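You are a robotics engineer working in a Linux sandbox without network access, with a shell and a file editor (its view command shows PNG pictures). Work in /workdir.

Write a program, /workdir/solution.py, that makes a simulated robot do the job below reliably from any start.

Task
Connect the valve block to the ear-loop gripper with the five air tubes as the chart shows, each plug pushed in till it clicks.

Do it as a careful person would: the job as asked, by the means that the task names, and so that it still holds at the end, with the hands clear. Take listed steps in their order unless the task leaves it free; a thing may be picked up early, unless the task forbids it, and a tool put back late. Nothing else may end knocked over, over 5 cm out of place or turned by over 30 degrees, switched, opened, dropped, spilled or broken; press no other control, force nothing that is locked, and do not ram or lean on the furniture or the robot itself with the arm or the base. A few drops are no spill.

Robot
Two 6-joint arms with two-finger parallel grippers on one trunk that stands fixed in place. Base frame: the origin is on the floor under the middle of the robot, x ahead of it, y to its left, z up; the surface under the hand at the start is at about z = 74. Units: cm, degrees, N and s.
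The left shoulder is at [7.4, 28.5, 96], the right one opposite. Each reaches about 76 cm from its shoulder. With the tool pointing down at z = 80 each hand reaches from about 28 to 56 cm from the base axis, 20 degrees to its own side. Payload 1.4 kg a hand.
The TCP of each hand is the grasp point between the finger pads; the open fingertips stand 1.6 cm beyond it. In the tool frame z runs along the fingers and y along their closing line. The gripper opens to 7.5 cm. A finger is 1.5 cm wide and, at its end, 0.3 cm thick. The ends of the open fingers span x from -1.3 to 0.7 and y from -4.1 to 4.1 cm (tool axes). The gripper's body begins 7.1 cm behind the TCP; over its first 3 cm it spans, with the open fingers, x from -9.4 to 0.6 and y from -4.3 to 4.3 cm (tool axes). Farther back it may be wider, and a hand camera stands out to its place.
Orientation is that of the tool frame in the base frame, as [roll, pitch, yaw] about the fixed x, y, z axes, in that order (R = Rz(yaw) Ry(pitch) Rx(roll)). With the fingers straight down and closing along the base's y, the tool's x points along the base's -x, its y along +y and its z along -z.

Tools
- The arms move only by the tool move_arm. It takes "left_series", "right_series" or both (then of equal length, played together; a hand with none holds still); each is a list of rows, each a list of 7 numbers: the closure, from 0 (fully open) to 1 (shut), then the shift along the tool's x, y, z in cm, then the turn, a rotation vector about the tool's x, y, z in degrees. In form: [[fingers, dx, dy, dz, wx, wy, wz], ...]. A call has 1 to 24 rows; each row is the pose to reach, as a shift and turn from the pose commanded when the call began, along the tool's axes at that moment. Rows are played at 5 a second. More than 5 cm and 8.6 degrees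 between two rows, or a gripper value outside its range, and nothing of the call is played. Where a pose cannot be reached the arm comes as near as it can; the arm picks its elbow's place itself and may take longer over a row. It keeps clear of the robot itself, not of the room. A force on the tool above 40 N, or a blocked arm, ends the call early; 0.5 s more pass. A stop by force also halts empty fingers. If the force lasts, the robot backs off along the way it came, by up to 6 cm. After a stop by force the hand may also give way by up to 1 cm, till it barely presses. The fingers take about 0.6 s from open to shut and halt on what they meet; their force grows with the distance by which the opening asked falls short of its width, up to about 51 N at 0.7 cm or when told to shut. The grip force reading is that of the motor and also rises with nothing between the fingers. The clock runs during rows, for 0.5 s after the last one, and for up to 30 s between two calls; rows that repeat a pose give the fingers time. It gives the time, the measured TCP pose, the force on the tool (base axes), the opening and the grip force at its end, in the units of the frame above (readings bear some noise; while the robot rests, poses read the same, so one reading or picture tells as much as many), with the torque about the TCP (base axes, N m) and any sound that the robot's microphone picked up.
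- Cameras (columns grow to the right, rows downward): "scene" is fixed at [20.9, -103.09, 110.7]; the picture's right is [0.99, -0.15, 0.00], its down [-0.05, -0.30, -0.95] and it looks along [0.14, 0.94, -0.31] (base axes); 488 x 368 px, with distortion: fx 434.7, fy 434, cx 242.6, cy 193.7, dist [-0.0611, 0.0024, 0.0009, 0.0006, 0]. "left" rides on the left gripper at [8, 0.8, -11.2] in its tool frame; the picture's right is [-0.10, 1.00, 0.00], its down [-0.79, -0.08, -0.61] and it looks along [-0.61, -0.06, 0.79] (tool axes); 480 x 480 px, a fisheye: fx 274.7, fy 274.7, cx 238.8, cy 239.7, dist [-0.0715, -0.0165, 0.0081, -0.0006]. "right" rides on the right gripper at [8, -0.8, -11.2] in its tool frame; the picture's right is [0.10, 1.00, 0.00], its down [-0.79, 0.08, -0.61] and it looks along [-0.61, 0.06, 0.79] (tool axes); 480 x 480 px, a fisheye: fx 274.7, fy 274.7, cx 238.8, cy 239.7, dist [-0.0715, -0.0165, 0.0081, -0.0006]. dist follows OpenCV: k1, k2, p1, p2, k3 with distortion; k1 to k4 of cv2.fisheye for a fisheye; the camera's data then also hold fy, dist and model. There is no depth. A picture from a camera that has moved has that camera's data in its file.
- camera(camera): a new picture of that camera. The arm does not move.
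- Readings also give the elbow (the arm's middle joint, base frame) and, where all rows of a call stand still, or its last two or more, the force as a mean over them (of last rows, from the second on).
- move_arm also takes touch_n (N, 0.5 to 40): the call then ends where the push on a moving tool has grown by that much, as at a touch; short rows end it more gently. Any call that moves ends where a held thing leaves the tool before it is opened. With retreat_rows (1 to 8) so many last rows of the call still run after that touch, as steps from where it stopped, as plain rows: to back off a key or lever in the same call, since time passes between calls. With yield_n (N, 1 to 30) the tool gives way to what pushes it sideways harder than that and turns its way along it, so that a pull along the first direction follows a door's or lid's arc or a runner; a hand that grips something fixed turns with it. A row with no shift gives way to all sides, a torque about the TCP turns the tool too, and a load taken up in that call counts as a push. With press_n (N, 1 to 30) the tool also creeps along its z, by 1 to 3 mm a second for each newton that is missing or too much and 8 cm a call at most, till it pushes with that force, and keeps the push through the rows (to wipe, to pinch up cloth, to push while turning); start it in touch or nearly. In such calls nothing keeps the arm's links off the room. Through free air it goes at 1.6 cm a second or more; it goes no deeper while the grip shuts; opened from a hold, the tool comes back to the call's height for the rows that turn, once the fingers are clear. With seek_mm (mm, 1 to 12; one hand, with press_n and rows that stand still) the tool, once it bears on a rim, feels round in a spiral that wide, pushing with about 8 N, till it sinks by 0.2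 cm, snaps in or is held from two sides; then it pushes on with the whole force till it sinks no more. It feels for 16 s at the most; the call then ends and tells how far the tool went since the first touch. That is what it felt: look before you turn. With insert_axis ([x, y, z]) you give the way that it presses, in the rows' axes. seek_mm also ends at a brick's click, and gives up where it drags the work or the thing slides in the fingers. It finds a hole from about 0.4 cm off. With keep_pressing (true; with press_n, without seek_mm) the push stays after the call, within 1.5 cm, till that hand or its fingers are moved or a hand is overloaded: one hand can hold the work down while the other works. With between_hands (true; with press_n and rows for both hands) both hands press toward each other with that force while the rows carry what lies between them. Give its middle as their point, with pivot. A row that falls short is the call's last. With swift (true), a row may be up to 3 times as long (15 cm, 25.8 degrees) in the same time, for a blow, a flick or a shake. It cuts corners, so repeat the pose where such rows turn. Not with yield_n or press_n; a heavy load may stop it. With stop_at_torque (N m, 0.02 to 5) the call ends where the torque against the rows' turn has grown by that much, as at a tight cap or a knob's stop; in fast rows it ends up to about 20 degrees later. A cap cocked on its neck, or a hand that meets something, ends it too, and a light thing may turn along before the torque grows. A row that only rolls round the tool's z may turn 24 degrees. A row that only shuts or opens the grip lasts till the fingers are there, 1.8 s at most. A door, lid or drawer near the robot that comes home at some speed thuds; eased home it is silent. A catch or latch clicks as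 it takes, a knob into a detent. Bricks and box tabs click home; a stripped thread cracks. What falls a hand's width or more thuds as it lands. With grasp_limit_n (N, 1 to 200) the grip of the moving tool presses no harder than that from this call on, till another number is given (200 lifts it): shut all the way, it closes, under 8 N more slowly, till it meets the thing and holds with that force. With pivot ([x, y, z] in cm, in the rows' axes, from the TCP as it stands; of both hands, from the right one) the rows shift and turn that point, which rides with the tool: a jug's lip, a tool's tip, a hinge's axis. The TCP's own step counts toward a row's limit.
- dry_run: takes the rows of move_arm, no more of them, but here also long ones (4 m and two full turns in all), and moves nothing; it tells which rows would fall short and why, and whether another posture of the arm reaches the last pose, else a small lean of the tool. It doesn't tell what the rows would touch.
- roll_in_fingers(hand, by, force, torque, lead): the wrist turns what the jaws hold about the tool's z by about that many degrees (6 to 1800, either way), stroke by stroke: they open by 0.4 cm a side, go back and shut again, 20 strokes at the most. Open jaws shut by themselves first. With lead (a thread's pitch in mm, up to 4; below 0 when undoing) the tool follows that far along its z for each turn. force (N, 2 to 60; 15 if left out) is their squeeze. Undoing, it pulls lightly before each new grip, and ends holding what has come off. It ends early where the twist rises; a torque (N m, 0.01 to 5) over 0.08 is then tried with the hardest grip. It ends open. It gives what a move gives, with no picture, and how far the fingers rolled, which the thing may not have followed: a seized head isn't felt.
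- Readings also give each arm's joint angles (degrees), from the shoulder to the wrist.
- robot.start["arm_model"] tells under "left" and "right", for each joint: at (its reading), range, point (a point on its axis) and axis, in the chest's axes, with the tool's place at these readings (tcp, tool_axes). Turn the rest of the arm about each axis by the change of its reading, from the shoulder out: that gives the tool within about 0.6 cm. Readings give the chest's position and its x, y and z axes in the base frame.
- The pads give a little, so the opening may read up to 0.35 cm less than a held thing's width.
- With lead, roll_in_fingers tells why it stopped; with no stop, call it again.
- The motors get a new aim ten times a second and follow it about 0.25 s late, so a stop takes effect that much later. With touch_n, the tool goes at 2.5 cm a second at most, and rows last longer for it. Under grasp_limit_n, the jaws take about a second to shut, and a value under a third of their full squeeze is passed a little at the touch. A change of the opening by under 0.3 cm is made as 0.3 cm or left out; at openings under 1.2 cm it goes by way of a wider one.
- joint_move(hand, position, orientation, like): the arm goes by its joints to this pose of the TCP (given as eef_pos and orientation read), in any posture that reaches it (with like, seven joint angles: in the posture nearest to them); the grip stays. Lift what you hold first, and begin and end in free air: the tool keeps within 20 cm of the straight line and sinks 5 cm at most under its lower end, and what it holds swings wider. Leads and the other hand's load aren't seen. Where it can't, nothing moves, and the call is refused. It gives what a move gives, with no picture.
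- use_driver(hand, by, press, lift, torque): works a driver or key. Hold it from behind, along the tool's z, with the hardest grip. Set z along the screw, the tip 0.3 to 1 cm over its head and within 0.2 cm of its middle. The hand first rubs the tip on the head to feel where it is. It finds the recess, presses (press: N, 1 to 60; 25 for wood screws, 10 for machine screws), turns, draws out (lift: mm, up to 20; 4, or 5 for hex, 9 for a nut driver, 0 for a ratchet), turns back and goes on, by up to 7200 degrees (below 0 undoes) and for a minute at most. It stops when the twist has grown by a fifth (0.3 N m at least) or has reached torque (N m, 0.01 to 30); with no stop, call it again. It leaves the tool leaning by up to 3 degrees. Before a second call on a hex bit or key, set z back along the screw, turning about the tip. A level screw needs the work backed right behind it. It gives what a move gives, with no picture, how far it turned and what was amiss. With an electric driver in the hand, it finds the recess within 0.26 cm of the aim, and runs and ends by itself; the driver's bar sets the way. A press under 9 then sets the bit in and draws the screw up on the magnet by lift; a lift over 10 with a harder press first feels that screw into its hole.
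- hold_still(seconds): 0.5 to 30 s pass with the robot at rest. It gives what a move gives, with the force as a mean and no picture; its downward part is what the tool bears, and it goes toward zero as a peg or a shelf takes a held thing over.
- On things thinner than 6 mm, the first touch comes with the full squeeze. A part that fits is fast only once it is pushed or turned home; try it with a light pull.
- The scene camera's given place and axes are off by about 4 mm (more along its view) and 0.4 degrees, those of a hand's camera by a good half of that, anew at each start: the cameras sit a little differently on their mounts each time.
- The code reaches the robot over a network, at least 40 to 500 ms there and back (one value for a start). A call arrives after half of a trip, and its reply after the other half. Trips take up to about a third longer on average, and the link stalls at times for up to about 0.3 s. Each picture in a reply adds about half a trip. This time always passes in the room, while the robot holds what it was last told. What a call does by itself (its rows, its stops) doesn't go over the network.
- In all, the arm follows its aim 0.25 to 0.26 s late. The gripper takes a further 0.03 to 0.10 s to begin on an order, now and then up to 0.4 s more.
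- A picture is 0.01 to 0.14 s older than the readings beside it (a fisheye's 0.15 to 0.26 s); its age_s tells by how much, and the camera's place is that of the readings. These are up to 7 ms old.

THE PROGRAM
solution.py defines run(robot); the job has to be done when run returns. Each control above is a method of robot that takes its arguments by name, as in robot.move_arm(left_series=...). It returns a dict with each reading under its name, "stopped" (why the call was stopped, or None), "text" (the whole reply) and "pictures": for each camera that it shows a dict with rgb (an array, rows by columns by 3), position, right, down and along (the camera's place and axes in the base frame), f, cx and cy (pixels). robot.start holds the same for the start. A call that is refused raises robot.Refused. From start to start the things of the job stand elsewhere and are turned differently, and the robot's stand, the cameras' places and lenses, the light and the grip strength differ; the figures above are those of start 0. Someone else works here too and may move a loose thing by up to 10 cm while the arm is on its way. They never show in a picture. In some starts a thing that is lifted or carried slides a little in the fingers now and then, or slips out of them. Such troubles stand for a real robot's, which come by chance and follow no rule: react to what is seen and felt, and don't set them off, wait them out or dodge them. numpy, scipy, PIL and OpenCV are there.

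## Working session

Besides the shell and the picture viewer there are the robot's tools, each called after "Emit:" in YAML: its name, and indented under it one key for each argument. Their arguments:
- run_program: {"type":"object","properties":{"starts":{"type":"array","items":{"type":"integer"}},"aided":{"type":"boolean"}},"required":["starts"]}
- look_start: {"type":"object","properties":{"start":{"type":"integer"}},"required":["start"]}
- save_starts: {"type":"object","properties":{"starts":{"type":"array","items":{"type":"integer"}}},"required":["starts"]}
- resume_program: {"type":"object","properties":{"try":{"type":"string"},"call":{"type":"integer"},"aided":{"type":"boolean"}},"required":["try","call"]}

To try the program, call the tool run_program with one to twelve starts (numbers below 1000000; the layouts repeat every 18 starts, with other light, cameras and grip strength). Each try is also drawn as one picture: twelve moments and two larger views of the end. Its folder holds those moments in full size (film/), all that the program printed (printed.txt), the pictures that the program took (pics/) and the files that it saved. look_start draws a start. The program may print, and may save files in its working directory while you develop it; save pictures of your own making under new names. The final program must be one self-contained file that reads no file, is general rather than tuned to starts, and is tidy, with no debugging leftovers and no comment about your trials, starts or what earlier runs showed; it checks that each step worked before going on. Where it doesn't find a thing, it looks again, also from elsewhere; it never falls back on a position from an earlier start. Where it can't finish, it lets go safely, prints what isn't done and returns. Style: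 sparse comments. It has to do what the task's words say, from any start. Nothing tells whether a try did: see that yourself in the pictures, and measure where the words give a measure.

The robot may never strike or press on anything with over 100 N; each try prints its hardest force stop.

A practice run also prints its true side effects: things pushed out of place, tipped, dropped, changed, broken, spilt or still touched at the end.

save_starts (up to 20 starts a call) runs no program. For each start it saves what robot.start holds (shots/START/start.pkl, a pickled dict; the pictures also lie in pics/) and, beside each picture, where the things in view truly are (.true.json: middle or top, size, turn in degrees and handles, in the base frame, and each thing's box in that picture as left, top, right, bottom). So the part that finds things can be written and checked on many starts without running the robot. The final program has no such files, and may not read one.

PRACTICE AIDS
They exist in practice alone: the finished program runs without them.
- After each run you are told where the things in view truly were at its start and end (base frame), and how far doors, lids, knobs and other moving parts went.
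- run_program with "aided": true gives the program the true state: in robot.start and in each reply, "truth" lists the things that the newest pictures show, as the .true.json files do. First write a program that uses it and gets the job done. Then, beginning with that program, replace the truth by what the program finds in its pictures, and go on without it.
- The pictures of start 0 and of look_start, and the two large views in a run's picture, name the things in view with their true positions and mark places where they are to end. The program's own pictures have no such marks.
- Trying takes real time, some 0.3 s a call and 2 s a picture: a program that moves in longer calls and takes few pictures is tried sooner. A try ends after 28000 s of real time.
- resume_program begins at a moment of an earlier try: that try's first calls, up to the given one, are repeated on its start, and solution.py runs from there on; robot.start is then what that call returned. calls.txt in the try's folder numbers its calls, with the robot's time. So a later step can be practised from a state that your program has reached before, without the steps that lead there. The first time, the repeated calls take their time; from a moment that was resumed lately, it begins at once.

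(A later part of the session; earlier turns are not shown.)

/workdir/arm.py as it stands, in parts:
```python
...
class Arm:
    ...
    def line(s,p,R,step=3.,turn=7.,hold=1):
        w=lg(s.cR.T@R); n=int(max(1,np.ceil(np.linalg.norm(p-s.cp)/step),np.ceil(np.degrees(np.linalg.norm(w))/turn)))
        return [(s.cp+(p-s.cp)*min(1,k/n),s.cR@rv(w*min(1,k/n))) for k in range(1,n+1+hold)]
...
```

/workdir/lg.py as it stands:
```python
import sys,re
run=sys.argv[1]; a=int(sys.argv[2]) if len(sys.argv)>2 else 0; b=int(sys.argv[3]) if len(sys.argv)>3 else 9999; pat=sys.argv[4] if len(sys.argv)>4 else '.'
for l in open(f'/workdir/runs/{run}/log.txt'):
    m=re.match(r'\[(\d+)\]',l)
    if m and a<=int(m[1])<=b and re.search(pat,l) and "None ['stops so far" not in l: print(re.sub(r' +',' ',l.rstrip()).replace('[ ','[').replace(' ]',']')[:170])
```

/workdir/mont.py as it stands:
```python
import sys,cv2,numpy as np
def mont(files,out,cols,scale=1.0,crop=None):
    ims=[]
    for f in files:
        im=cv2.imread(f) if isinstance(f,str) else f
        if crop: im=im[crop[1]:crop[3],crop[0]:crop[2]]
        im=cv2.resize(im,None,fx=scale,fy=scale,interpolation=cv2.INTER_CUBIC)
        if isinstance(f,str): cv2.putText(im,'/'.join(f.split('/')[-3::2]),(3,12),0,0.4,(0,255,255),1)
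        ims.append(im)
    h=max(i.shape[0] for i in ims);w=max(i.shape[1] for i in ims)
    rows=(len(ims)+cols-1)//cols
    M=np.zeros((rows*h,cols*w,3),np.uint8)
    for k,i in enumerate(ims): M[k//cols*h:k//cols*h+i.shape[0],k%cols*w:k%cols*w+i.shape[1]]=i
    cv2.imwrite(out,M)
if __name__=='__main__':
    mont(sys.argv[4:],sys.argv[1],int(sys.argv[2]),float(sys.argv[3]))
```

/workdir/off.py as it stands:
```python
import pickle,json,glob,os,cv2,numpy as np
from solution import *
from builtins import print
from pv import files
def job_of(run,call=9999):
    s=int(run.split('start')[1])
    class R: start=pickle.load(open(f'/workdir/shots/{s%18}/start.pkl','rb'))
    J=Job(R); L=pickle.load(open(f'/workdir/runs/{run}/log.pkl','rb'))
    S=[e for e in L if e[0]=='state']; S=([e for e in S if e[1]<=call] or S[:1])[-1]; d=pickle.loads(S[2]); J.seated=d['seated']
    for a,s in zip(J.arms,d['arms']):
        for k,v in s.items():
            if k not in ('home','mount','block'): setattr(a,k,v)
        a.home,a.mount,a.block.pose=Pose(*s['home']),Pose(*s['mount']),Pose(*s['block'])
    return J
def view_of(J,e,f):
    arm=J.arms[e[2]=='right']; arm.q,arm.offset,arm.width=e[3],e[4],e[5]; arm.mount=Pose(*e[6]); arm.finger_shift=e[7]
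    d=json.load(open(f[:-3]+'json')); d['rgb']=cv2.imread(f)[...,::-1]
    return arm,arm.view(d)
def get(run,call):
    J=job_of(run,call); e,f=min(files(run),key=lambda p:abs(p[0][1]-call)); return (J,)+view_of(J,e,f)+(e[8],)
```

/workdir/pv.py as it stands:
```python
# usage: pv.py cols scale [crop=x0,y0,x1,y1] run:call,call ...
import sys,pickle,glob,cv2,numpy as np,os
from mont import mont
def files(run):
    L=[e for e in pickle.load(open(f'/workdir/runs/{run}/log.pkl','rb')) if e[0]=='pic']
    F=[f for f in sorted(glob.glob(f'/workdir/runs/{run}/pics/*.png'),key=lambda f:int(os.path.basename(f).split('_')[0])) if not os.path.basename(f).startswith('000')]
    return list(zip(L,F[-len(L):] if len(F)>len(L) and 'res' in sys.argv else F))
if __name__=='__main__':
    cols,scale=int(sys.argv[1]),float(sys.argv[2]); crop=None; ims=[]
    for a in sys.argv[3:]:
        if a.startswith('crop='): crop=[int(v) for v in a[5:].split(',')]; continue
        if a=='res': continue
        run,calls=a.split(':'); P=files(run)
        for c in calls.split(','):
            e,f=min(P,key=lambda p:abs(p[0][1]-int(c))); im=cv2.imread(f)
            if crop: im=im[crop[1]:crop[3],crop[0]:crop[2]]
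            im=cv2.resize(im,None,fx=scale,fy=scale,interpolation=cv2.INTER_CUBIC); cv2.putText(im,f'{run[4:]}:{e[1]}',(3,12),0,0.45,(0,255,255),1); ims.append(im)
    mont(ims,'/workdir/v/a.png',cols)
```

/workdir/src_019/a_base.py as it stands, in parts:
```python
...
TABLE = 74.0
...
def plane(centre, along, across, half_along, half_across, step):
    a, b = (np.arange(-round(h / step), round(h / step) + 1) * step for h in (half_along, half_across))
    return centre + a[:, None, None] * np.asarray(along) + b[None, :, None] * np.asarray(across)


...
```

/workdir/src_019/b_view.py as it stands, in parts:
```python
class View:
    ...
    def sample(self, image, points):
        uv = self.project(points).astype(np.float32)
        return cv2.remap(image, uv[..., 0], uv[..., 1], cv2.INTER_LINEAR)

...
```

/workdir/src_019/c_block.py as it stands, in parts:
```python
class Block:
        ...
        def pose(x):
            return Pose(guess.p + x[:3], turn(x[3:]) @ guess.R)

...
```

View /workdir/runs/022_start116/film.png

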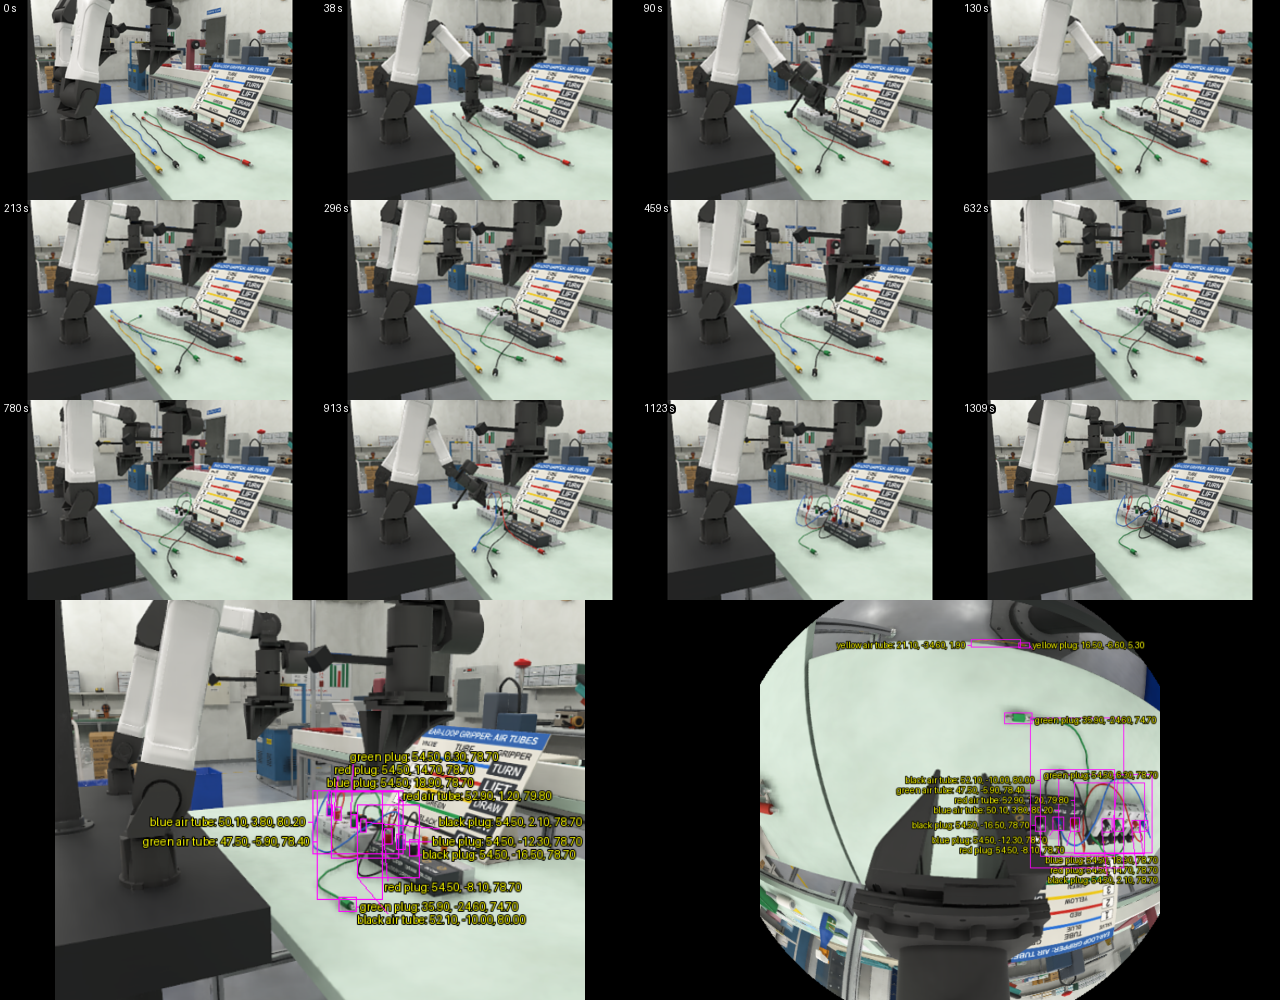

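```bash
cd /workdir && cat > t22.py <<'EOF'
from off import *
import sys
ims=[]
for run in ['022_start%d'%s for s in (108,109,110,111,112,113,114,115,116,118,120,121)]:
    J,arm,view,truth=get(run,16)
    grid=plane(np.array([24,view.camera.p[1],TABLE]),[-1,0,0],[0,-1,0],16,30,0.2)
    im=np.uint8(view.sample(view.rgb,grid))[...,::-1].copy()
    bx=arm.block.pose.p[0]
    r=int(round((40-(bx-30.5))/0.2)); cv2.line(im,(0,r),(30,r),(0,0,255),1); cv2.line(im,(270,r),(300,r),(0,0,255),1)
    cv2.putText(im,f"{run[4:]} {bx:.1f} {arm.shift[0]:.1f}",(2,12),0,0.45,(0,0,255),1)
    ims.append(im)
    print(run,[ (a.block.pose.p[0].round(2),round(a.block.pose.yaw,1),a.shift[0].round(2)) for a in J.arms])
cv2.imwrite('v/a.png',np.vstack([np.hstack(ims[k:k+4]) for k in (0,4,8)]))
EOF
python3 t22.py; grep -h edges runs/022*/log.txt | cut -c1-100
```

```text
022_start108 [(np.float64(48.31), np.float64(-0.0), np.float64(-1.38)), (np.float64(48.21), np.float64(-0.2), np.float64(-1.75))]
022_start109 [(np.float64(44.82), np.float64(-0.9), np.float64(-0.52)), (np.float64(44.97), np.float64(0.9), np.float64(0.2))]
022_start110 [(np.float64(53.67), np.float64(0.4), np.float64(-1.3)), (np.float64(54.34), np.float64(0.4), np.float64(-0.5))]
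022_start111 [(np.float64(53.5), np.float64(-0.1), np.float64(-0.95)), (np.float64(54.34), np.float64(0.4), np.float64(-0.55))]
022_start112 [(np.float64(49.89), np.float64(-0.2), np.float64(-0.6)), (np.float64(48.31), np.float64(0.2), np.float64(-1.77))]
022_start113 [(np.float64(49.17), np.float64(0.3), np.float64(-2.1)), (np.float64(48.17), np.float64(1.1), np.float64(-1.9))]
022_start114 [(np.float64(53.1), np.float64(0.3), np.float64(-0.4)), (np.float64(54.34), np.float64(0.7), np.float64(-0.23))]
022_start115 [(np.float64(48.32), np.float64(0.3), np.float64(-1.9)), (np.float64(48.03), np.float64(-0.4), np.float64(-0.93))]
022_start116 [(np.float64(53.56), np.float64(0.3), np.float64(-0.95)), (np.float64(53.93), np.float64(0.8), np.float64(0.2))]
022_start118 [(np.float64(48.32), np.float64(-0.3), np.float64(-1.88)), (np.float64(49.7), np.float64(0.5), np.float64(-1.05))]
022_start120 [(np.float64(44.83), np.float64(-0.7), np.float64(-0.57)), (np.float64(44.84), np.float64(0.7), np.float64(1.07))]
022_start121 [(np.float64(48.46), np.float64(-0.4), np.float64(-2.1)), (np.float64(48.34), np.float64(0.3), np.float64(-1.7))]
[12] left edges [np.float64(19.45), np.float64(16.099999999999998)]
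[14] right edges [np.float64(16.45), np.float64(19.849999999999998)]
[12] left edges [np.float64(16.75), np.float64(17.099999999999998)]
[14] right edges [np.float64(16.299999999999997), np.float64(16.099999999999998)]
[12] left edges [np.float64(18.849999999999998), np.float64(16.549999999999997)]
[14] right edges [np.float64(16.349999999999998), np.float64(17.45)]
[12] left edges [np.float64(18.549999999999997), np.float64(16.15)]
[14] right edges [np.float64(16.4), np.float64(17.5)]
[12] left edges [np.float64(17.0)]
[14] right edges [np.float64(16.5), np.float64(19.849999999999998)]
[12] left edges [np.float64(19.15), np.float64(17.849999999999998)]
[14] right edges [np.float64(16.75), np.float64(19.849999999999998)]
[12] left edges [np.float64(18.549999999999997), np.float64(15.049999999999999)]
[14] right edges [np.float64(16.049999999999997), np.float64(17.2)]
[12] left edges [np.float64(19.849999999999998), np.float64(16.75)]
[14] right edges [np.float64(15.399999999999999), np.float64(19.25)]
[12] left edges [np.float64(18.7), np.float64(15.999999999999998)]
[14] right edges [np.float64(15.499999999999998), np.float64(16.9)]
[12] left edges [np.float64(19.849999999999998), np.float64(16.7)]
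[14] right edges [np.float64(17.299999999999997), np.float64(17.599999999999998)]
[12] left edges [np.float64(16.849999999999998), np.float64(17.099999999999998)]
[14] right edges [np.float64(15.45), np.float64(15.2)]
[12] left edges [np.float64(19.849999999999998), np.float64(17.15)]
[14] right edges [np.float64(16.45), np.float64(19.75)]
```

View /workdir/v/a.png

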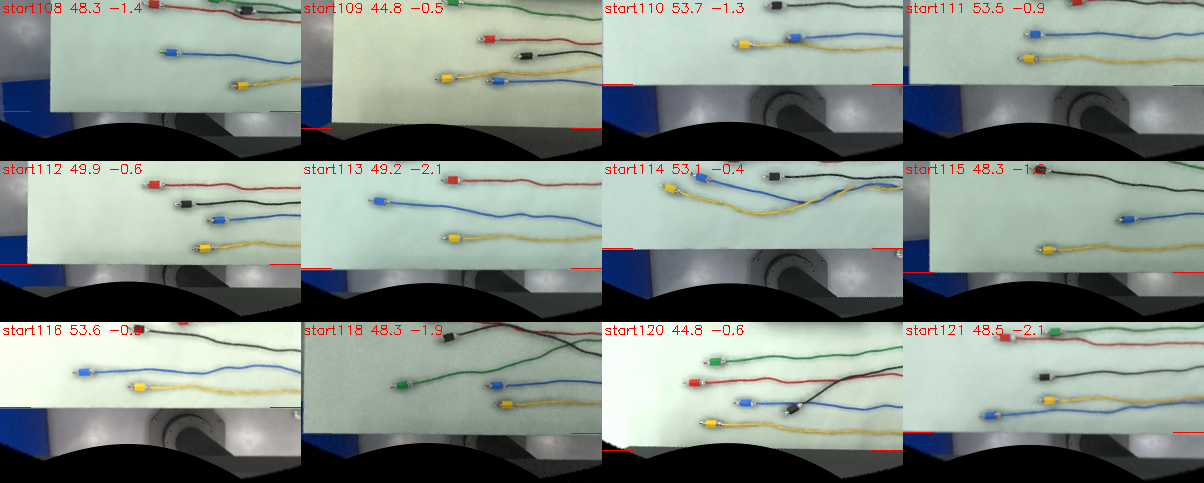

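```bash
cd /workdir && python3 lg.py 022_start116 127 162 '.' | cut -c1-200; python3 pv.py 4 0.66 022_start116:129,133,136,138,140,144,150,155 && echo ok
```

```text
[127] survey bla(30 -36 232) blu(30 36 92) blu(29 -22 264) gre(40 20 42) gre(39 -32 264) red(29 16 104) yel(27 25 88) yel(26 -33 268)
[127] == green left at [39.79 19.58] 42.0 t=212.7 real=300
[129] see [([39.85, 19.1], 42, 0.91, [2.62, 0.8])] true [41.1, 19.3, 74.8] 133.0 90
[129] foreign 2.7 blue 0
[131] glide 1.5 [-0.17 0.12] 0.89 err [-0.2 0.12] gap -0.16 true [41.1, 19.3, 74.8] 133.0 90
[133] glide -0.5 [0. 0.1] 0.9 err [0.04 0.46] gap 0.86 true [41.1, 19.4, 74.8] 133.0 91
[134] width 1.29 [0.38 -0.29 0.35] (0, 35.0, 0)
[136] held [-0.02 0.03] 0.86
[138] tip [-1.13 0.2 4.79] held [0.2 0.03] 0.65 w 1.29 m 18 true [53.9, 6.5, 84.9] -151.0 3
[138] held None 0.65
[140] tip [-0.3 0.05 0.69] held [-0.04 0.04] 0.81 w 1.29 m 17 true [54.6, 6.4, 80.8] -150.0 3
[141] aim -0.15 0.1
[142] tip [-0.05 -0. -0.02] held [-0.03 0.05] 0.77 w 1.29 m 17 true [54.8, 6.3, 80.1] -150.0 3
[145] tip [0.04 -0.07 0.53] held [-0.03 0.04] 0.78 w 1.29 m 17 true [55.0, 6.2, 80.6] -151.0 4
[146] aim 0.25 0.08
[147] tip [0.45 -0.13 -0.] held [-0.03 0.04] 0.79 w 1.29 m 17 true [55.3, 6.2, 80.1] -150.0 3
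[150] tip [-0.71 -0.15 0.4] held [-0.02 0.04] 0.81 w 1.29 m 17 true [54.2, 6.2, 80.5] -151.0 4
[151] aim -0.55 0.1
[152] tip [-0.68 0. -0.02] held [-0.06 0.01] 0.77 w 1.29 m 17 true [54.2, 6.3, 80.1] -151.0 4
[155] tip [-0.59 -0.04 0.6] held [-0.03 0.] 0.81 w 1.29 m 17 true [54.3, 6.3, 80.7] -151.0 5
[156] !! stopped in row 11 (left hand): the held thing left the tool; the commanded pose is now the measured one ['stopped in row 11 (left hand): the held thing left the 
[156] Trying again: a move was stopped: stopped in row 11 (left hand): the held thing left the tool; the commanded pose is now the measured one
[157] pull 0 [-0.16 -0. 2.89]
[162] survey bla(29 -37 238) blu(30 36 92) blu(29 -22 264) gre(40 -33 294) red(28 15 96) yel(27 25 88) yel(26 -33 268)
ok
```

```bash
cd /workdir && python3 lg.py 022_start115 330 470 '.' | grep -v foreign | cut -c1-170 | head -100
```

```text
[330] survey gre(40 -22 264) yel(22 -36 244)
[330] == yellow right at [22.17 -36.24] 244.0 t=484.6 real=1225
[332] see [([21.82, -36.41], 244, 1.0, [3.02, -0.06])] true [23.7, -36.5, 74.8] 155.0 90
[334] glide 1.5 [0.03 0.01] 0.89 err [0.28 -0.17] gap 0.06 true [23.7, -36.5, 74.8] 155.0 90
[336] glide -0.5 [0.07 -0.04] 0.9 err [0.17 -0.06] gap 0.22 true [23.7, -36.5, 74.8] 155.0 90
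[337] width 1.34 [-0.1 0.09 -0.28] (0, 35.0, 0)
[339] held [0.12 0.01] 0.92
[341] tip [-1.13 0.02 4.62] held [0.12 0.01] 0.91 w 1.34 m 15 true [48.2, -30.6, 84.9] 173.0 1
[341] held [0.12 0.01] 0.91
[343] tip [0.32 -0.09 0.84] held [0.18 0.05] 0.86 w 1.34 m 15 true [49.6, -30.8, 81.1] 173.0 1
[344] aim 0.25 0.1
[345] tip [0.29 -0.01 -0.52] held [0.1 0.05] 0.89 w 1.31 m 14 true [49.5, -30.7, 79.7] 174.0 1
[345] misfit 0.04 expected 0.25 usual 0.02
[345] seat 35.0
[346] push 15 of 21 [-0.88 0.2 -0.85]
[347] !! None ['heard: snap']
[347] push 21 of 21 [-1.12 0.32 -1.66]
[349] tip [0.29 -0.02 -1.52] held [0.18 0.03] 0.94 w 1.31 m 13 true [49.5, -30.7, 78.7] 175.0 1
[352] rises {'yellow': 0.0} ['[49.5, -30.7, 78.7] 175.0 1']
[355] survey
[358] survey gre(41 -21 266)
[358] == green right at [40.63 -21.45] 266.0 t=526.0 real=1324
[361] see [([40.2, -21.54], 266, 0.82, [2.91, 0.48])] true [42.0, -21.9, 74.8] 176.0 90
[363] glide 1.5 [0.17 -0.12] 0.79 err [0.06 0.03] gap 0.49 true [41.9, -21.9, 74.9] 172.0 96
[365] glide -0.5 [0.2 0.48] 0.78 err [0.13 0.09] gap 0.69 true [42.4, -22.2, 75.3] 163.0 111
[366] width 1.28 [0.04 0.08 0.22] (9, 35.0, 0)
[368] held [0.21 0.05] 0.89
[369] miss right [-1.27 4.07 -1.43] [-2.72 -0.56 -1.15 -1.73 7.55 -0.58]
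[369] Trying again: the right hand fell short by 4.5 cm
[369] lay [36. -22.11 75.86] True
[370] miss right [2.12 -2.42 -0.48] [4.66 -6.12 7.76 -4.92 -2.72 -4.17]
[370] lay [40.44 -21.04 75.86] False
[377] survey gre(35 -25 222)
[377] == green right at [35.08 -24.67] 222.0 t=562.1 real=1520
[379] see [([34.85, -24.54], 224, 1.0, [3.1, 0.56])] true [36.3, -24.8, 74.8] 131.0 90
[381] glide 1.5 [0.27 -0.19] 0.84 err [0.42 -0.7] gap -0.23 true [36.3, -24.8, 74.8] 131.0 90
[383] glide -0.35 [-0.04 -0.04] 0.82 err [0.1 -0.51] gap 0.61 true [36.3, -24.8, 74.8] 131.0 90
[385] glide -0.35 [-0.02 -0.03] 0.81 err [0.07 -0.32] gap 0.71 true [36.3, -24.8, 74.8] 131.0 90
[386] width 1.38 [0.35 -0.16 0.26] (0, 18, 0)
[387] lay [28.5 -24.46 75.83] True
[394] survey gre(28 -25 224)
[394] == green right at [28.24 -24.52] 224.0 t=587.7 real=1598
[396] see [([27.65, -24.66], 224, 1.0, [3.59, 0.24])] true [29.5, -24.7, 74.8] 133.0 90
[398] glide 1.5 [-0.18 -0.1] 0.82 err [-0.65 -0.21] gap -0.22 true [29.5, -24.7, 74.8] 133.0 90
[400] glide -0.3 [-0.1 0.2] 0.89 err [0.13 0.03] gap 0.07 true [29.7, -24.7, 75.1] 105.0 105
[402] glide -0.55 [0.28 -0.54] 0.88 err [0.31 -0.67] gap 0.38 true [29.2, -24.6, 75.1] 103.0 105
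[404] glide -0.55 [-0.13 -0.31] 0.87 err [-0.05 -0.3] gap 0.31 true [29.1, -24.3, 75.1] 100.0 105
[405] width 1.28 [0.12 -0.23 -0.23] (0, 35.0, 0)
[407] held [0.48 0.1] 0.82
[409] tip [-1.53 -0.21 4.68] held [0.42 0.09] 0.88 w 1.25 m 13 true [47.3, -35.0, 84.9] 179.0 24
[409] held [0.42 0.09] 0.88
[411] tip [0.25 -0.28 0.76] held [0.42 0.06] 0.88 w 1.25 m 11 true [48.9, -35.1, 80.9] 180.0 24
[412] aim 0.25 0.1
[413] tip [0.28 -0.12 -0.2] held [0.41 0.05] 0.9 w 1.25 m 10 true [48.9, -35.0, 79.9] 180.0 24
[416] tip [-0.01 -0.13 0.44] held [0.41 0.05] 0.88 w 1.25 m 11 true [48.7, -35.0, 80.6] 180.0 24
[417] aim 0.25 0.04
[418] tip [0.25 0.04 -0.21] held [0.42 0.06] 0.88 w 1.25 m 10 true [48.9, -34.9, 79.9] 180.0 24
[421] tip [0.06 -0.07 0.53] held [0.4 0.05] 0.88 w 1.25 m 11 true [48.7, -34.9, 80.7] 179.0 24
[422] aim 0.25 -0.04
[423] tip [0.43 -0. -0.21] held [0.38 0.06] 0.89 w 1.25 m 10 true [49.1, -34.9, 79.9] 179.0 24
[426] tip [0.22 0.03 0.56] held [0.42 0.06] 0.87 w 1.25 m 11 true [48.9, -34.9, 80.7] 180.0 24
[427] aim 0.25 -0.02
[428] tip [0.26 -0.07 -0.21] held [0.42 0.06] 0.88 w 1.25 m 10 true [48.9, -35.0, 79.9] 180.0 24
[431] tip [-0.11 -0.01 0.41] held [0.41 0.05] 0.87 w 1.25 m 10 true [48.6, -34.9, 80.6] 179.0 24
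[432] aim 0.25 -0.09
[433] tip [0.31 -0.08 -0.23] held [0.4 0.08] 0.88 w 1.25 m 10 true [49.0, -35.0, 79.9] 180.0 25
[436] tip [0.43 0.06 0.47] held [0.39 0.05] 0.87 w 1.25 m 10 true [49.1, -34.8, 80.6] 180.0 24
[437] aim 0.25 -0.13
[438] tip [0.53 -0.1 -0.22] held [0.38 0.05] 0.88 w 1.25 m 10 true [49.2, -35.0, 79.9] 180.0 24
[441] tip [0.01 -0.02 0.7] held [0.41 0.05] 0.88 w 1.25 m 11 true [48.7, -34.9, 80.9] 180.0 25
[442] aim 0.25 -0.07
[443] tip [0.47 -0.02 -0.22] held [0.38 0.05] 0.89 w 1.25 m 10 true [49.1, -34.9, 79.9] 180.0 24
[446] tip [-0.14 -0.05 0.26] held [0.39 0.05] 0.88 w 1.25 m 11 true [48.5, -34.9, 80.4] 180.0 25
[447] aim 0.25 -0.03
[448] tip [0.38 0.09 -0.22] held [0.39 0.07] 0.88 w 1.25 m 10 true [49.0, -34.8, 79.9] 180.0 25
[451] tip [0.23 0.01 0.77] held [0.4 0.05] 0.89 w 1.25 m 11 true [48.9, -34.9, 80.9] 179.0 25
[452] aim 0.25 -0.04
[453] tip [0.54 -0.03 -0.22] held [0.39 0.05] 0.88 w 1.25 m 10 true [49.2, -34.9, 79.9] 180.0 25
[456] tip [0.16 -0.14 0.52] held [0.4 0.08] 0.89 w 1.25 m 10 true [48.8, -35.0, 80.7] 179.0 25
[457] aim 0.3 0.03
[458] tip [0.38 -0.01 -0.22] held [0.38 0.08] 0.9 w 1.25 m 10 true [49.0, -34.9, 79.9] 180.0 25
[459] Trying again: the green plug does not find its port
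[460] pull 0 [-0.42 -0.21 3.06]
[461] lay [31.5 -29.61 75.86] True
[468] survey gre(31 -31 230)
[468] == green right at [30.97 -30.88] 230.0 t=707.7 real=2083
[470] see [([30.49, -30.98], 228, 1.0, [2.9, 0.24])] true [32.4, -31.1, 74.8] 137.0 90
```

View /workdir/v/a.png

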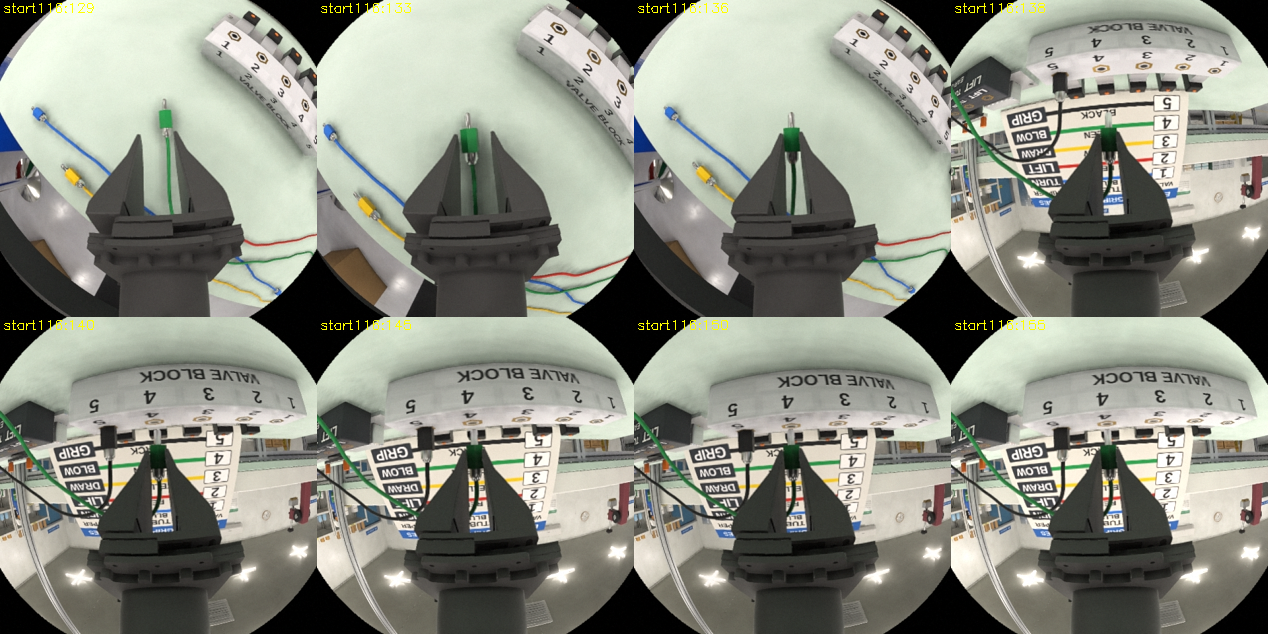

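```bash
cd /workdir && python3 pv.py 4 0.66 022_start115:358,361,365,368,377,394,396,400,404,407,409,413 && python3 lg.py 022_start115 0 330 '==|drag|Trying|survey|lay|rake|!!|width|miss ' | cut -c1-200 | grep -v snap | head -70
```

```text
[17] survey bla(38 25 80) bla(29 -32 248) blu(28 8 92) blu(32 -50 274) gre(45 17 80) gre(39 -40 262) red(43 23 86) red(41 -34 264) yel(22 24 92) yel(23 -34 270)
[17] == black left at [38.08 25.43] 80.0 t=13.2 real=28
[24] width 1.47 [-0.08 0.14 -0.39] (0, 35.0, 0)
[41] survey bla(28 -34 268) blu(28 8 92) blu(32 -50 274) gre(45 17 78) gre(39 -40 264) red(43 23 84) red(41 -34 264) yel(22 24 90) yel(23 -34 270)
[41] == green left at [45.33 16.62] 78.0 t=51.1 real=89
[48] width 1.47 [0.17 -0.36 -0.37] (0, -18, 0)
[49] lay [37.5 19.28 75.74] True
[56] survey bla(28 -34 270) blu(28 8 92) blu(32 -50 274) gre(37 19 100) gre(39 -38 270) red(43 23 86) red(41 -35 266) yel(22 24 90) yel(23 -34 270)
[56] == green left at [37.5 19.32] 100.0 t=74.1 real=118
[65] width 1.47 [-0.15 0.13 -0.39] (0, 35.0, 0)
[83] survey bla(29 -34 268) blu(28 8 92) blu(32 -50 274) gre(40 -22 270) red(43 23 86) red(41 -35 270) yel(22 24 92) yel(23 -34 270)
[83] == yellow left at [22.42 23.72] 92.0 t=116.5 real=200
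[90] width 1.47 [-0.37 0.06 -0.35] (9, 35.0, 0)
[100] !! stopped in row 3 (left hand): the force on the tool passed its limit at 40 N (the readings are from after the stop); the commanded pose is now the measured one [
[108] survey bla(28 -34 268) blu(28 8 92) blu(32 -50 274) gre(40 -22 270) red(43 23 86) red(41 -35 268) yel(22 -36 250)
[108] == red left at [42.61 23.09] 86.0 t=153.3 real=275
[109] miss left [-0.77 0.37 -0.57] [-0.07 0.64 -1.6 0.48 0.77 -0.02]
[115] width 1.44 [0.07 0.15 -0.38] (-17, 35.0, 0)
[132] survey bla(28 -34 266) blu(28 8 92) blu(32 -50 274) gre(41 -22 268) red(40 -35 266) yel(22 -36 250)
[132] == blue left at [28.4 7.99] 92.0 t=191.1 real=358
[139] width 1.47 [0.24 -0.15 -0.2] (-17, 35.0, 0)
[157] survey bla(28 -34 264) blu(33 -37 248) red(40 -35 266) yel(22 -36 250)
[157] == red right at [40.15 -34.84] 266.0 t=229.9 real=462
[164] width 1.41 [-0. -0.05 -0.27] (9, 35.0, 0)
[198] miss right [-0.28 -0.63 1.] [0.55 2.68 -1.07 -1.73 -0.29 0.8]
[209] !! None ['heard: pop']
[212] miss right [0.15 0. -0.94] [0.24 -0.69 -0.66 1.23 0.19 0.28]
[282] survey bla(28 -34 262) blu(33 -37 258) gre(41 -22 266) yel(22 -36 250)
[282] == blue right at [33.22 -37.25] 258.0 t=409.9 real=1075
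[283] miss right [-0.82 -0.24 -0.28] [0.19 0.41 -1.28 0.28 0.36 -0.24]
[289] width 1.41 [0.09 0.04 -0.31] (0, 35.0, 0)
[306] survey bla(28 -34 250) gre(40 -22 268) yel(22 -36 248)
[306] == black right at [27.65 -34.14] 250.0 t=447.6 real=1149
[313] width 1.47 [-0. 0.07 -0.29] (0, 35.0, 0)
[330] survey gre(40 -22 264) yel(22 -36 244)
[330] == yellow right at [22.17 -36.24] 244.0 t=484.6 real=1225
```

View /workdir/v/a.png

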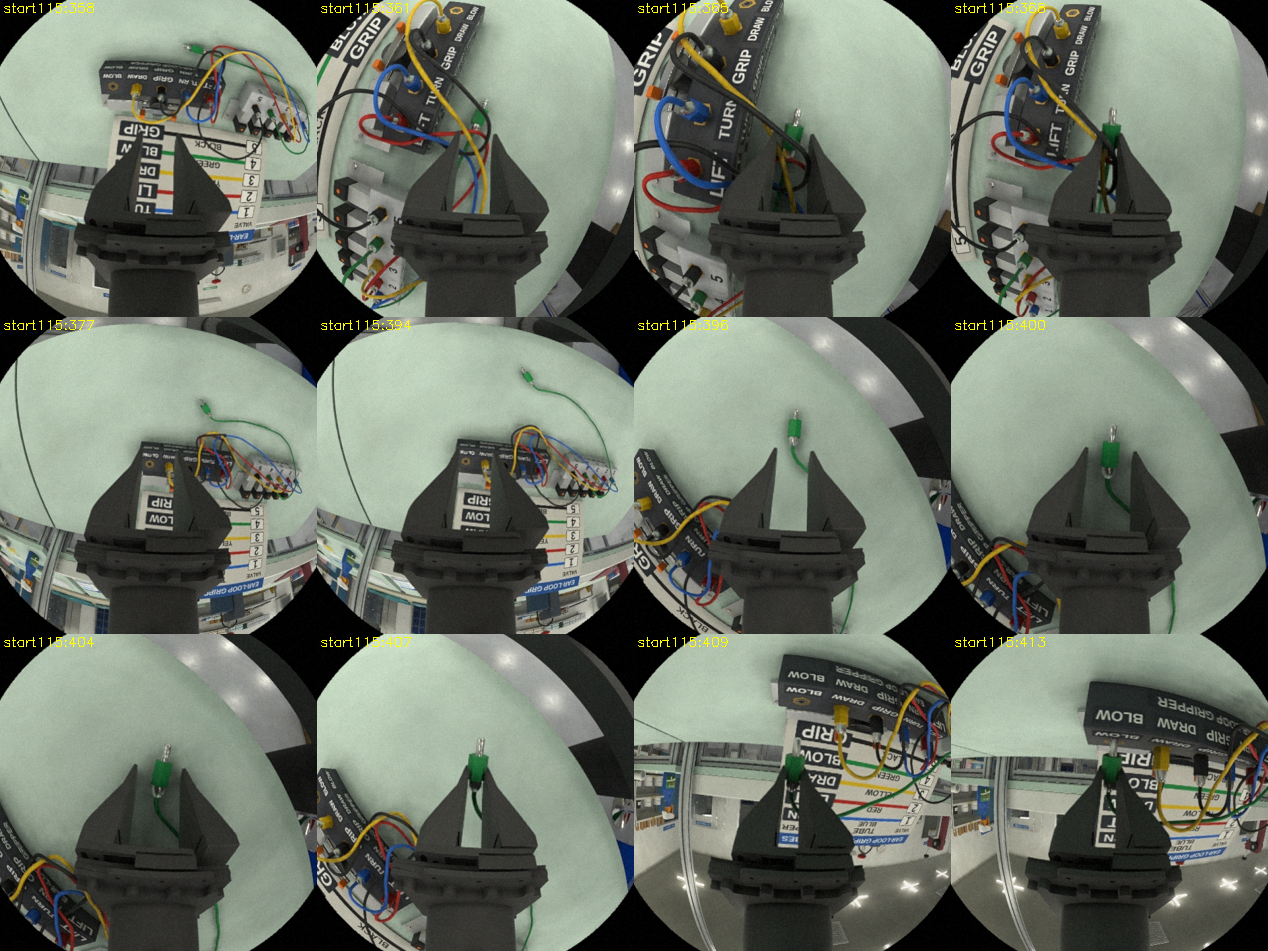

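```bash
cd /workdir && python3 lg.py 022_start115 358 368 'foreign'; python3 lg.py 022_start114 0 910 '==|drag|Trying|lay|rake|!!|width|foreign' | cut -c1-150 | grep -v 'snap' | awk '!/foreign/ || $NF>25' | head -120
```

```text
[361] foreign 2.753837832075331 yellow 126
[361] foreign 3.753837832075331 yellow 157
[17] == black left at [36.72 18.31] 88.0 t=11.5 real=22
[24] width 1.43 [-0.08 0. -0.25] (0, 35.0, 0)
[41] == green left at [44.49 27.49] 88.0 t=46.5 real=93
[50] width 1.43 [-0.11 0.14 -0.54] (0, 35.0, 0)
[68] == yellow left at [34.44 38.71] 70.0 t=86.7 real=162
[75] width 1.4 [0.13 0.06 -0.17] (0, 35.0, 0)
[97] == red left at [40.59 26.24] 88.0 t=130.3 real=261
[99] foreign 3.7 blue 58
[104] width 1.43 [0.17 -0.03 -0.19] (0, 35.0, 0)
[121] == blue left at [36.83 31.72] 104.0 t=165.2 real=344
[130] width 1.43 [0.01 0.03 -0.44] (0, 35.0, 0)
[160] == red right at [41.02 -30.36] 252.0 t=218.9 real=495
[162] foreign 2.7 black 60
[162] drag black [42.65 -25.35] 57 [-4. 2.64] right (15, 18, 0)
[178] == red right at [36.92 -28.01] 254.0 t=247.9 real=542
[180] drag yellow [35.85 -11.6] 90 [-5.17 0.01] right (0, 18, 0)
[195] == red right at [36.95 -27.96] 252.0 t=274.1 real=586
[197] drag black [35.46 -32.15] 97 [-5.16 -0.61] right (0, 18, 0)
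[212] == red right at [36.9 -27.84] 254.0 t=300.8 real=624
[219] width 1.43 [-0.21 0.09 -0.01] (0, 35.0, 0)
[236] == blue right at [31.04 -23.13] 276.0 t=335.5 real=735
[238] drag yellow [31.93 -10.43] 85 [5.35 -0.51] right (15, 18, 0)
[254] == blue right at [33.14 -22.83] 246.0 t=363.4 real=776
[256] drag blue [35.36 -1.27] 84 [-8.29 0.84] right (180, 0, 0)
[272] == blue right at [32.61 -20.17] 286.0 t=386.7 real=824
[274] drag yellow [29.58 -7.28] 107 [5.4 1.69] right (0, 18, 0)
[290] == blue right at [33.71 -19.15] 264.0 t=414.5 real=867
[292] drag yellow [32.28 -6.03] 107 [5.49 1.68] right (0, 18, 0)
[307] == blue right at [36.21 -18.56] 264.0 t=439.9 real=907
[314] width 1.34 [0.23 -0.14 0.08] (0, 35.0, 0)
[332] == black right at [30.62 -40.42] 256.0 t=476.4 real=1003
[339] width 1.43 [-0.47 0.06 -0.16] (0, 35.0, 0)
[357] == yellow right at [45.17 -10.95] 186.0 t=512.9 real=1082
[366] foreign 2.7 green 144
[366] drag green [45.12 -16.76] 73 [-5.02 1.57] right (15, 18, 0)
[382] == yellow right at [43.46 -11.05] 208.0 t=554.4 real=1133
[384] foreign 2.7 green 79
[384] drag green [39.9 -15.35] 72 [-5.05 1.6] right (15, 18, 0)
[399] == yellow right at [43.77 -11.56] 212.0 t=578.0 real=1161
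[401] foreign 2.7 black 52
[401] drag black [45.61 -16.9] 161 [-1.65 -4.73] right (0, -18, 0)
[428] == yellow right at [48.7 -14.14] 278.0 t=609.9 real=1215
[431] rake right [48.7 -14.14 74.7] [49.72 -14.21 74.7] [49.15 -13.99 76.2] 90 [0.34 -0. -0.94] [-5. 0. 0.] -0.3
[436] raked [-5.16 -0.15 0.1] true [50.2, -15.1, 75.0] -26.0 68
[452] == yellow right at [48.74 -14.65] 94.0 t=636.7 real=1262
[452] drag yellow [39.86 -1.21] 124 [-5. 0.] right (0, 18, 0)
[471] == yellow right at [48.75 -14.71] 266.0 t=659.8 real=1335
[471] drag yellow [45.2 -8.19] 161 [-9. 0.] right (0, -18, 0)
[480] Trying again: the fingers missed the yellow tube
[488] == yellow right at [48.85 -15.16] 268.0 t=680.6 real=1387
[488] drag yellow [37.41 0.49] 117 [-5. 0.] left (0, 0, 0)
[504] == yellow right at [48.96 -14.64] 280.0 t=701.1 real=1437
[504] drag yellow [37.08 -0.13] 113 [-5. 0.] right (0, 18, 0)
[514] Trying again: the yellow tube is taut
[519] == yellow right at [49.04 -13.47] 270.0 t=720.8 real=1491
[519] drag yellow [36.62 5.47] 52 [-5. 0.] left (0, 18, 0)
[527] Trying again: the fingers missed the yellow tube
[532] == yellow right at [48.92 -14.25] 270.0 t=741.2 real=1524
[532] Trying again: no hand gets at the yellow plug for the gripper block
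[534] == yellow right at [48.89 -14.24] 270.0 t=741.2 real=1528
[536] rake right [48.89 -14.24 74.7] [48.89 -14.24 74.7] [49.35 -14.09 76.2] 90 [0.34 -0. -0.94] [-5. 0. 0.] -0.3
[541] raked [-5.57 0.05 -0.24] true [50.1, -14.9, 74.8] -8.0 76
[545] == yellow right at [49.1 -14.27] 272.0 t=758.4 real=1556
[545] drag yellow [37.01 -0.26] 110 [-5. 0.] right (0, 18, 0)
[555] Trying again: the yellow tube is taut
[560] == green right at [41.79 -30.35] 312.0 t=778.5 real=1617
[567] width 1.29 [-0.01 -0.02 -0.19] (-9, 35.0, 0)
[606] == yellow right at [48.94 -13.26] 276.0 t=836.6 real=1733
[606] drag yellow [36.38 5.6] 58 [-5. 0.] left (0, 18, 0)
[615] Trying again: the fingers missed the yellow tube
[620] == yellow right at [49.03 -13.78] 276.0 t=858.0 real=1765
[620] Trying again: no hand gets at the yellow plug for the gripper block
[622] == yellow right at [49.04 -13.75] 278.0 t=858.0 real=1767
[624] rake right [49.04 -13.75 74.7] [49.78 -13.55 74.7] [49.49 -13.6 76.2] 90 [0.34 -0. -0.94] [-5. 0. 0.] -0.3
[629] raked [-5.12 0.07 0.03] true [50.0, -14.2, 74.9] -12.0 76
[636] == yellow right at [48.79 -14.11] 278.0 t=876.6 real=1809
[636] drag yellow [38.65 -2.59] 132 [-5. 0.] right (0, 18, 0)
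[647] Trying again: the yellow tube is taut
[652] == yellow right at [49.02 -12.82] 274.0 t=897.4 real=1873
[652] drag yellow [36.3 0.31] 117 [-5. 0.] left (0, 0, 0)
[664] Trying again: the yellow tube is taut
[669] == yellow right at [48.78 -12.85] 284.0 t=919.1 real=1921
[669] drag yellow [35.81 4.66] 81 [-5. 0.] left (0, 18, 0)
[686] == yellow right at [48.37 -9.15] 298.0 t=942.6 real=1965
[688] rake right [48.37 -9.15 74.7] [49.31 -8.73 74.7] [48.83 -9.3 76.2] -90 [0.34 -0. -0.94] [-5. 0. 0.] -0.3
[693] raked [-4.33 0.46 0.28] true [49.9, -11.0, 74.7] -149.0 90
[697] == yellow right at [48.78 -10.66] 288.0 t=957.7 real=2013
[699] rake right [48.78 -10.66 74.7] [49.61 -10.56 74.7] [49.23 -10.51 76.2] 90 [0.34 -0. -0.94] [-5. 0. 0.] -0.3
[704] raked [-4.13 0.3 0.61] true [46.2, -12.5, 74.7] -171.0 90
[710] == yellow right at [47.51 -11.68] 302.0 t=972.8 real=2049
[712] drag yellow [34.93 3.42] 102 [-5. 0.] left (0, 18, 0)
[740] == yellow right at [48.7 -9.46] 94.0 t=1010.7 real=2113
[740] drag yellow [34.34 2.58] 112 [-5. 0.] left (0, 0, 0)
[756] == yellow right at [48.28 -7.87] 322.0 t=1030.9 real=2165
[760] rake right [48.97 -7.25 74.7] [48.96 -7.78 74.7] [49.42 -7.4 76.2] -90 [0.34 -0. -0.94] [-5. 0. 0.] -0.3
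[765] raked [-3.86 -0.44 0.68] true [49.1, -8.4, 74.8] -110.0 88
[769] == yellow right at [48.42 -8.57] 322.0 t=1050.1 real=2209
[771] drag yellow [34.14 3.08] 118 [-5. 0.] left (0, 0, 0)
[790] == yellow right at [48.03 -7.38] 340.0 t=1080.5 real=2266
[793] drag yellow [34.16 3.44] 117 [-5. 0.] left (0, 0, 0)
[812] == yellow right at [47.58 -7.06] 336.0 t=1112.8 real=2320
[815] foreign 2.888058670189454 blue 189
[815] drag yellow [42.63 8.57] 158 [2.74 6.78] left (0, -18, 0)
[837] == yellow right at [47.67 -7.01] 338.0 t=1147.0 real=2399
[840] foreign 2.888058670189454 blue 178
[840] foreign 3.888058670189454 blue 178
[845] width 1.23 [-0.12 0.18 0.63] (-17, 35.0, 0)
```

```bash
cd /workdir && python3 lg.py 022_start114 0 370 'survey' | cut -c1-200;  python3 pv.py 4 0.66 022_start114:17,160,236,307,332,356,366,384,428,452,686,840 && echo ok
```

```text
[17] survey bla(37 18 88) bla(38 -40 272) blu(37 33 74) blu(33 -24 264) gre(44 28 88) red(40 26 88) red(42 -31 272) yel(34 39 70) yel(35 -18 264)
[41] survey bla(37 -42 258) blu(37 33 72) blu(33 -24 262) gre(44 27 88) red(41 26 88) red(41 -31 272) yel(34 39 70) yel(35 -18 264)
[68] survey bla(37 -42 260) blu(37 33 72) blu(33 -24 264) gre(46 -33 278) red(41 26 88) red(41 -31 272) yel(34 39 70) yel(35 -18 264)
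[97] survey bla(38 -42 260) blu(37 32 102) blu(33 -24 260) gre(46 -33 276) red(41 26 88) red(41 -32 270) yel(35 -18 274)
[121] survey bla(37 -42 262) blu(37 32 104) blu(33 -24 260) gre(46 -33 280) red(41 -30 252) yel(35 -18 274)
[160] survey bla(38 -42 262) blu(32 -23 252) gre(46 -33 278) red(41 -30 252) yel(35 -18 268)
[178] survey bla(37 -40 282) blu(33 -23 252) gre(46 -33 278) red(37 -28 254) yel(36 -17 266)
[195] survey bla(49 -6 88) bla(37 -26 250) bla(37 -40 282) blu(31 -23 276) gre(46 -33 278) red(37 -28 252) yel(32 -17 272)
[212] survey bla(49 -6 80) bla(31 -40 274) blu(31 -23 276) gre(45 -33 278) red(37 -28 254) yel(32 -17 272)
[236] survey bla(49 -5 88) bla(31 -40 256) blu(31 -23 276) gre(45 -34 280) yel(32 -17 272)
[254] survey bla(49 -5 86) bla(31 -40 256) blu(33 -23 246) gre(45 -34 284) yel(38 -18 282)
[272] survey bla(49 -5 86) bla(31 -40 256) blu(33 -20 286) gre(45 -34 282) yel(33 -15 300)
[290] survey bla(49 -5 84) bla(31 -40 256) blu(34 -19 264) gre(45 -34 280) yel(36 -14 288)
[307] survey bla(49 -5 86) bla(31 -40 256) blu(36 -19 264) gre(45 -34 282) yel(39 -13 298)
[332] survey bla(49 -5 92) bla(31 -40 256) gre(45 -35 280) yel(45 -11 176)
[357] survey bla(49 -5 90) gre(45 -35 282) yel(45 -11 186)
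ok
```

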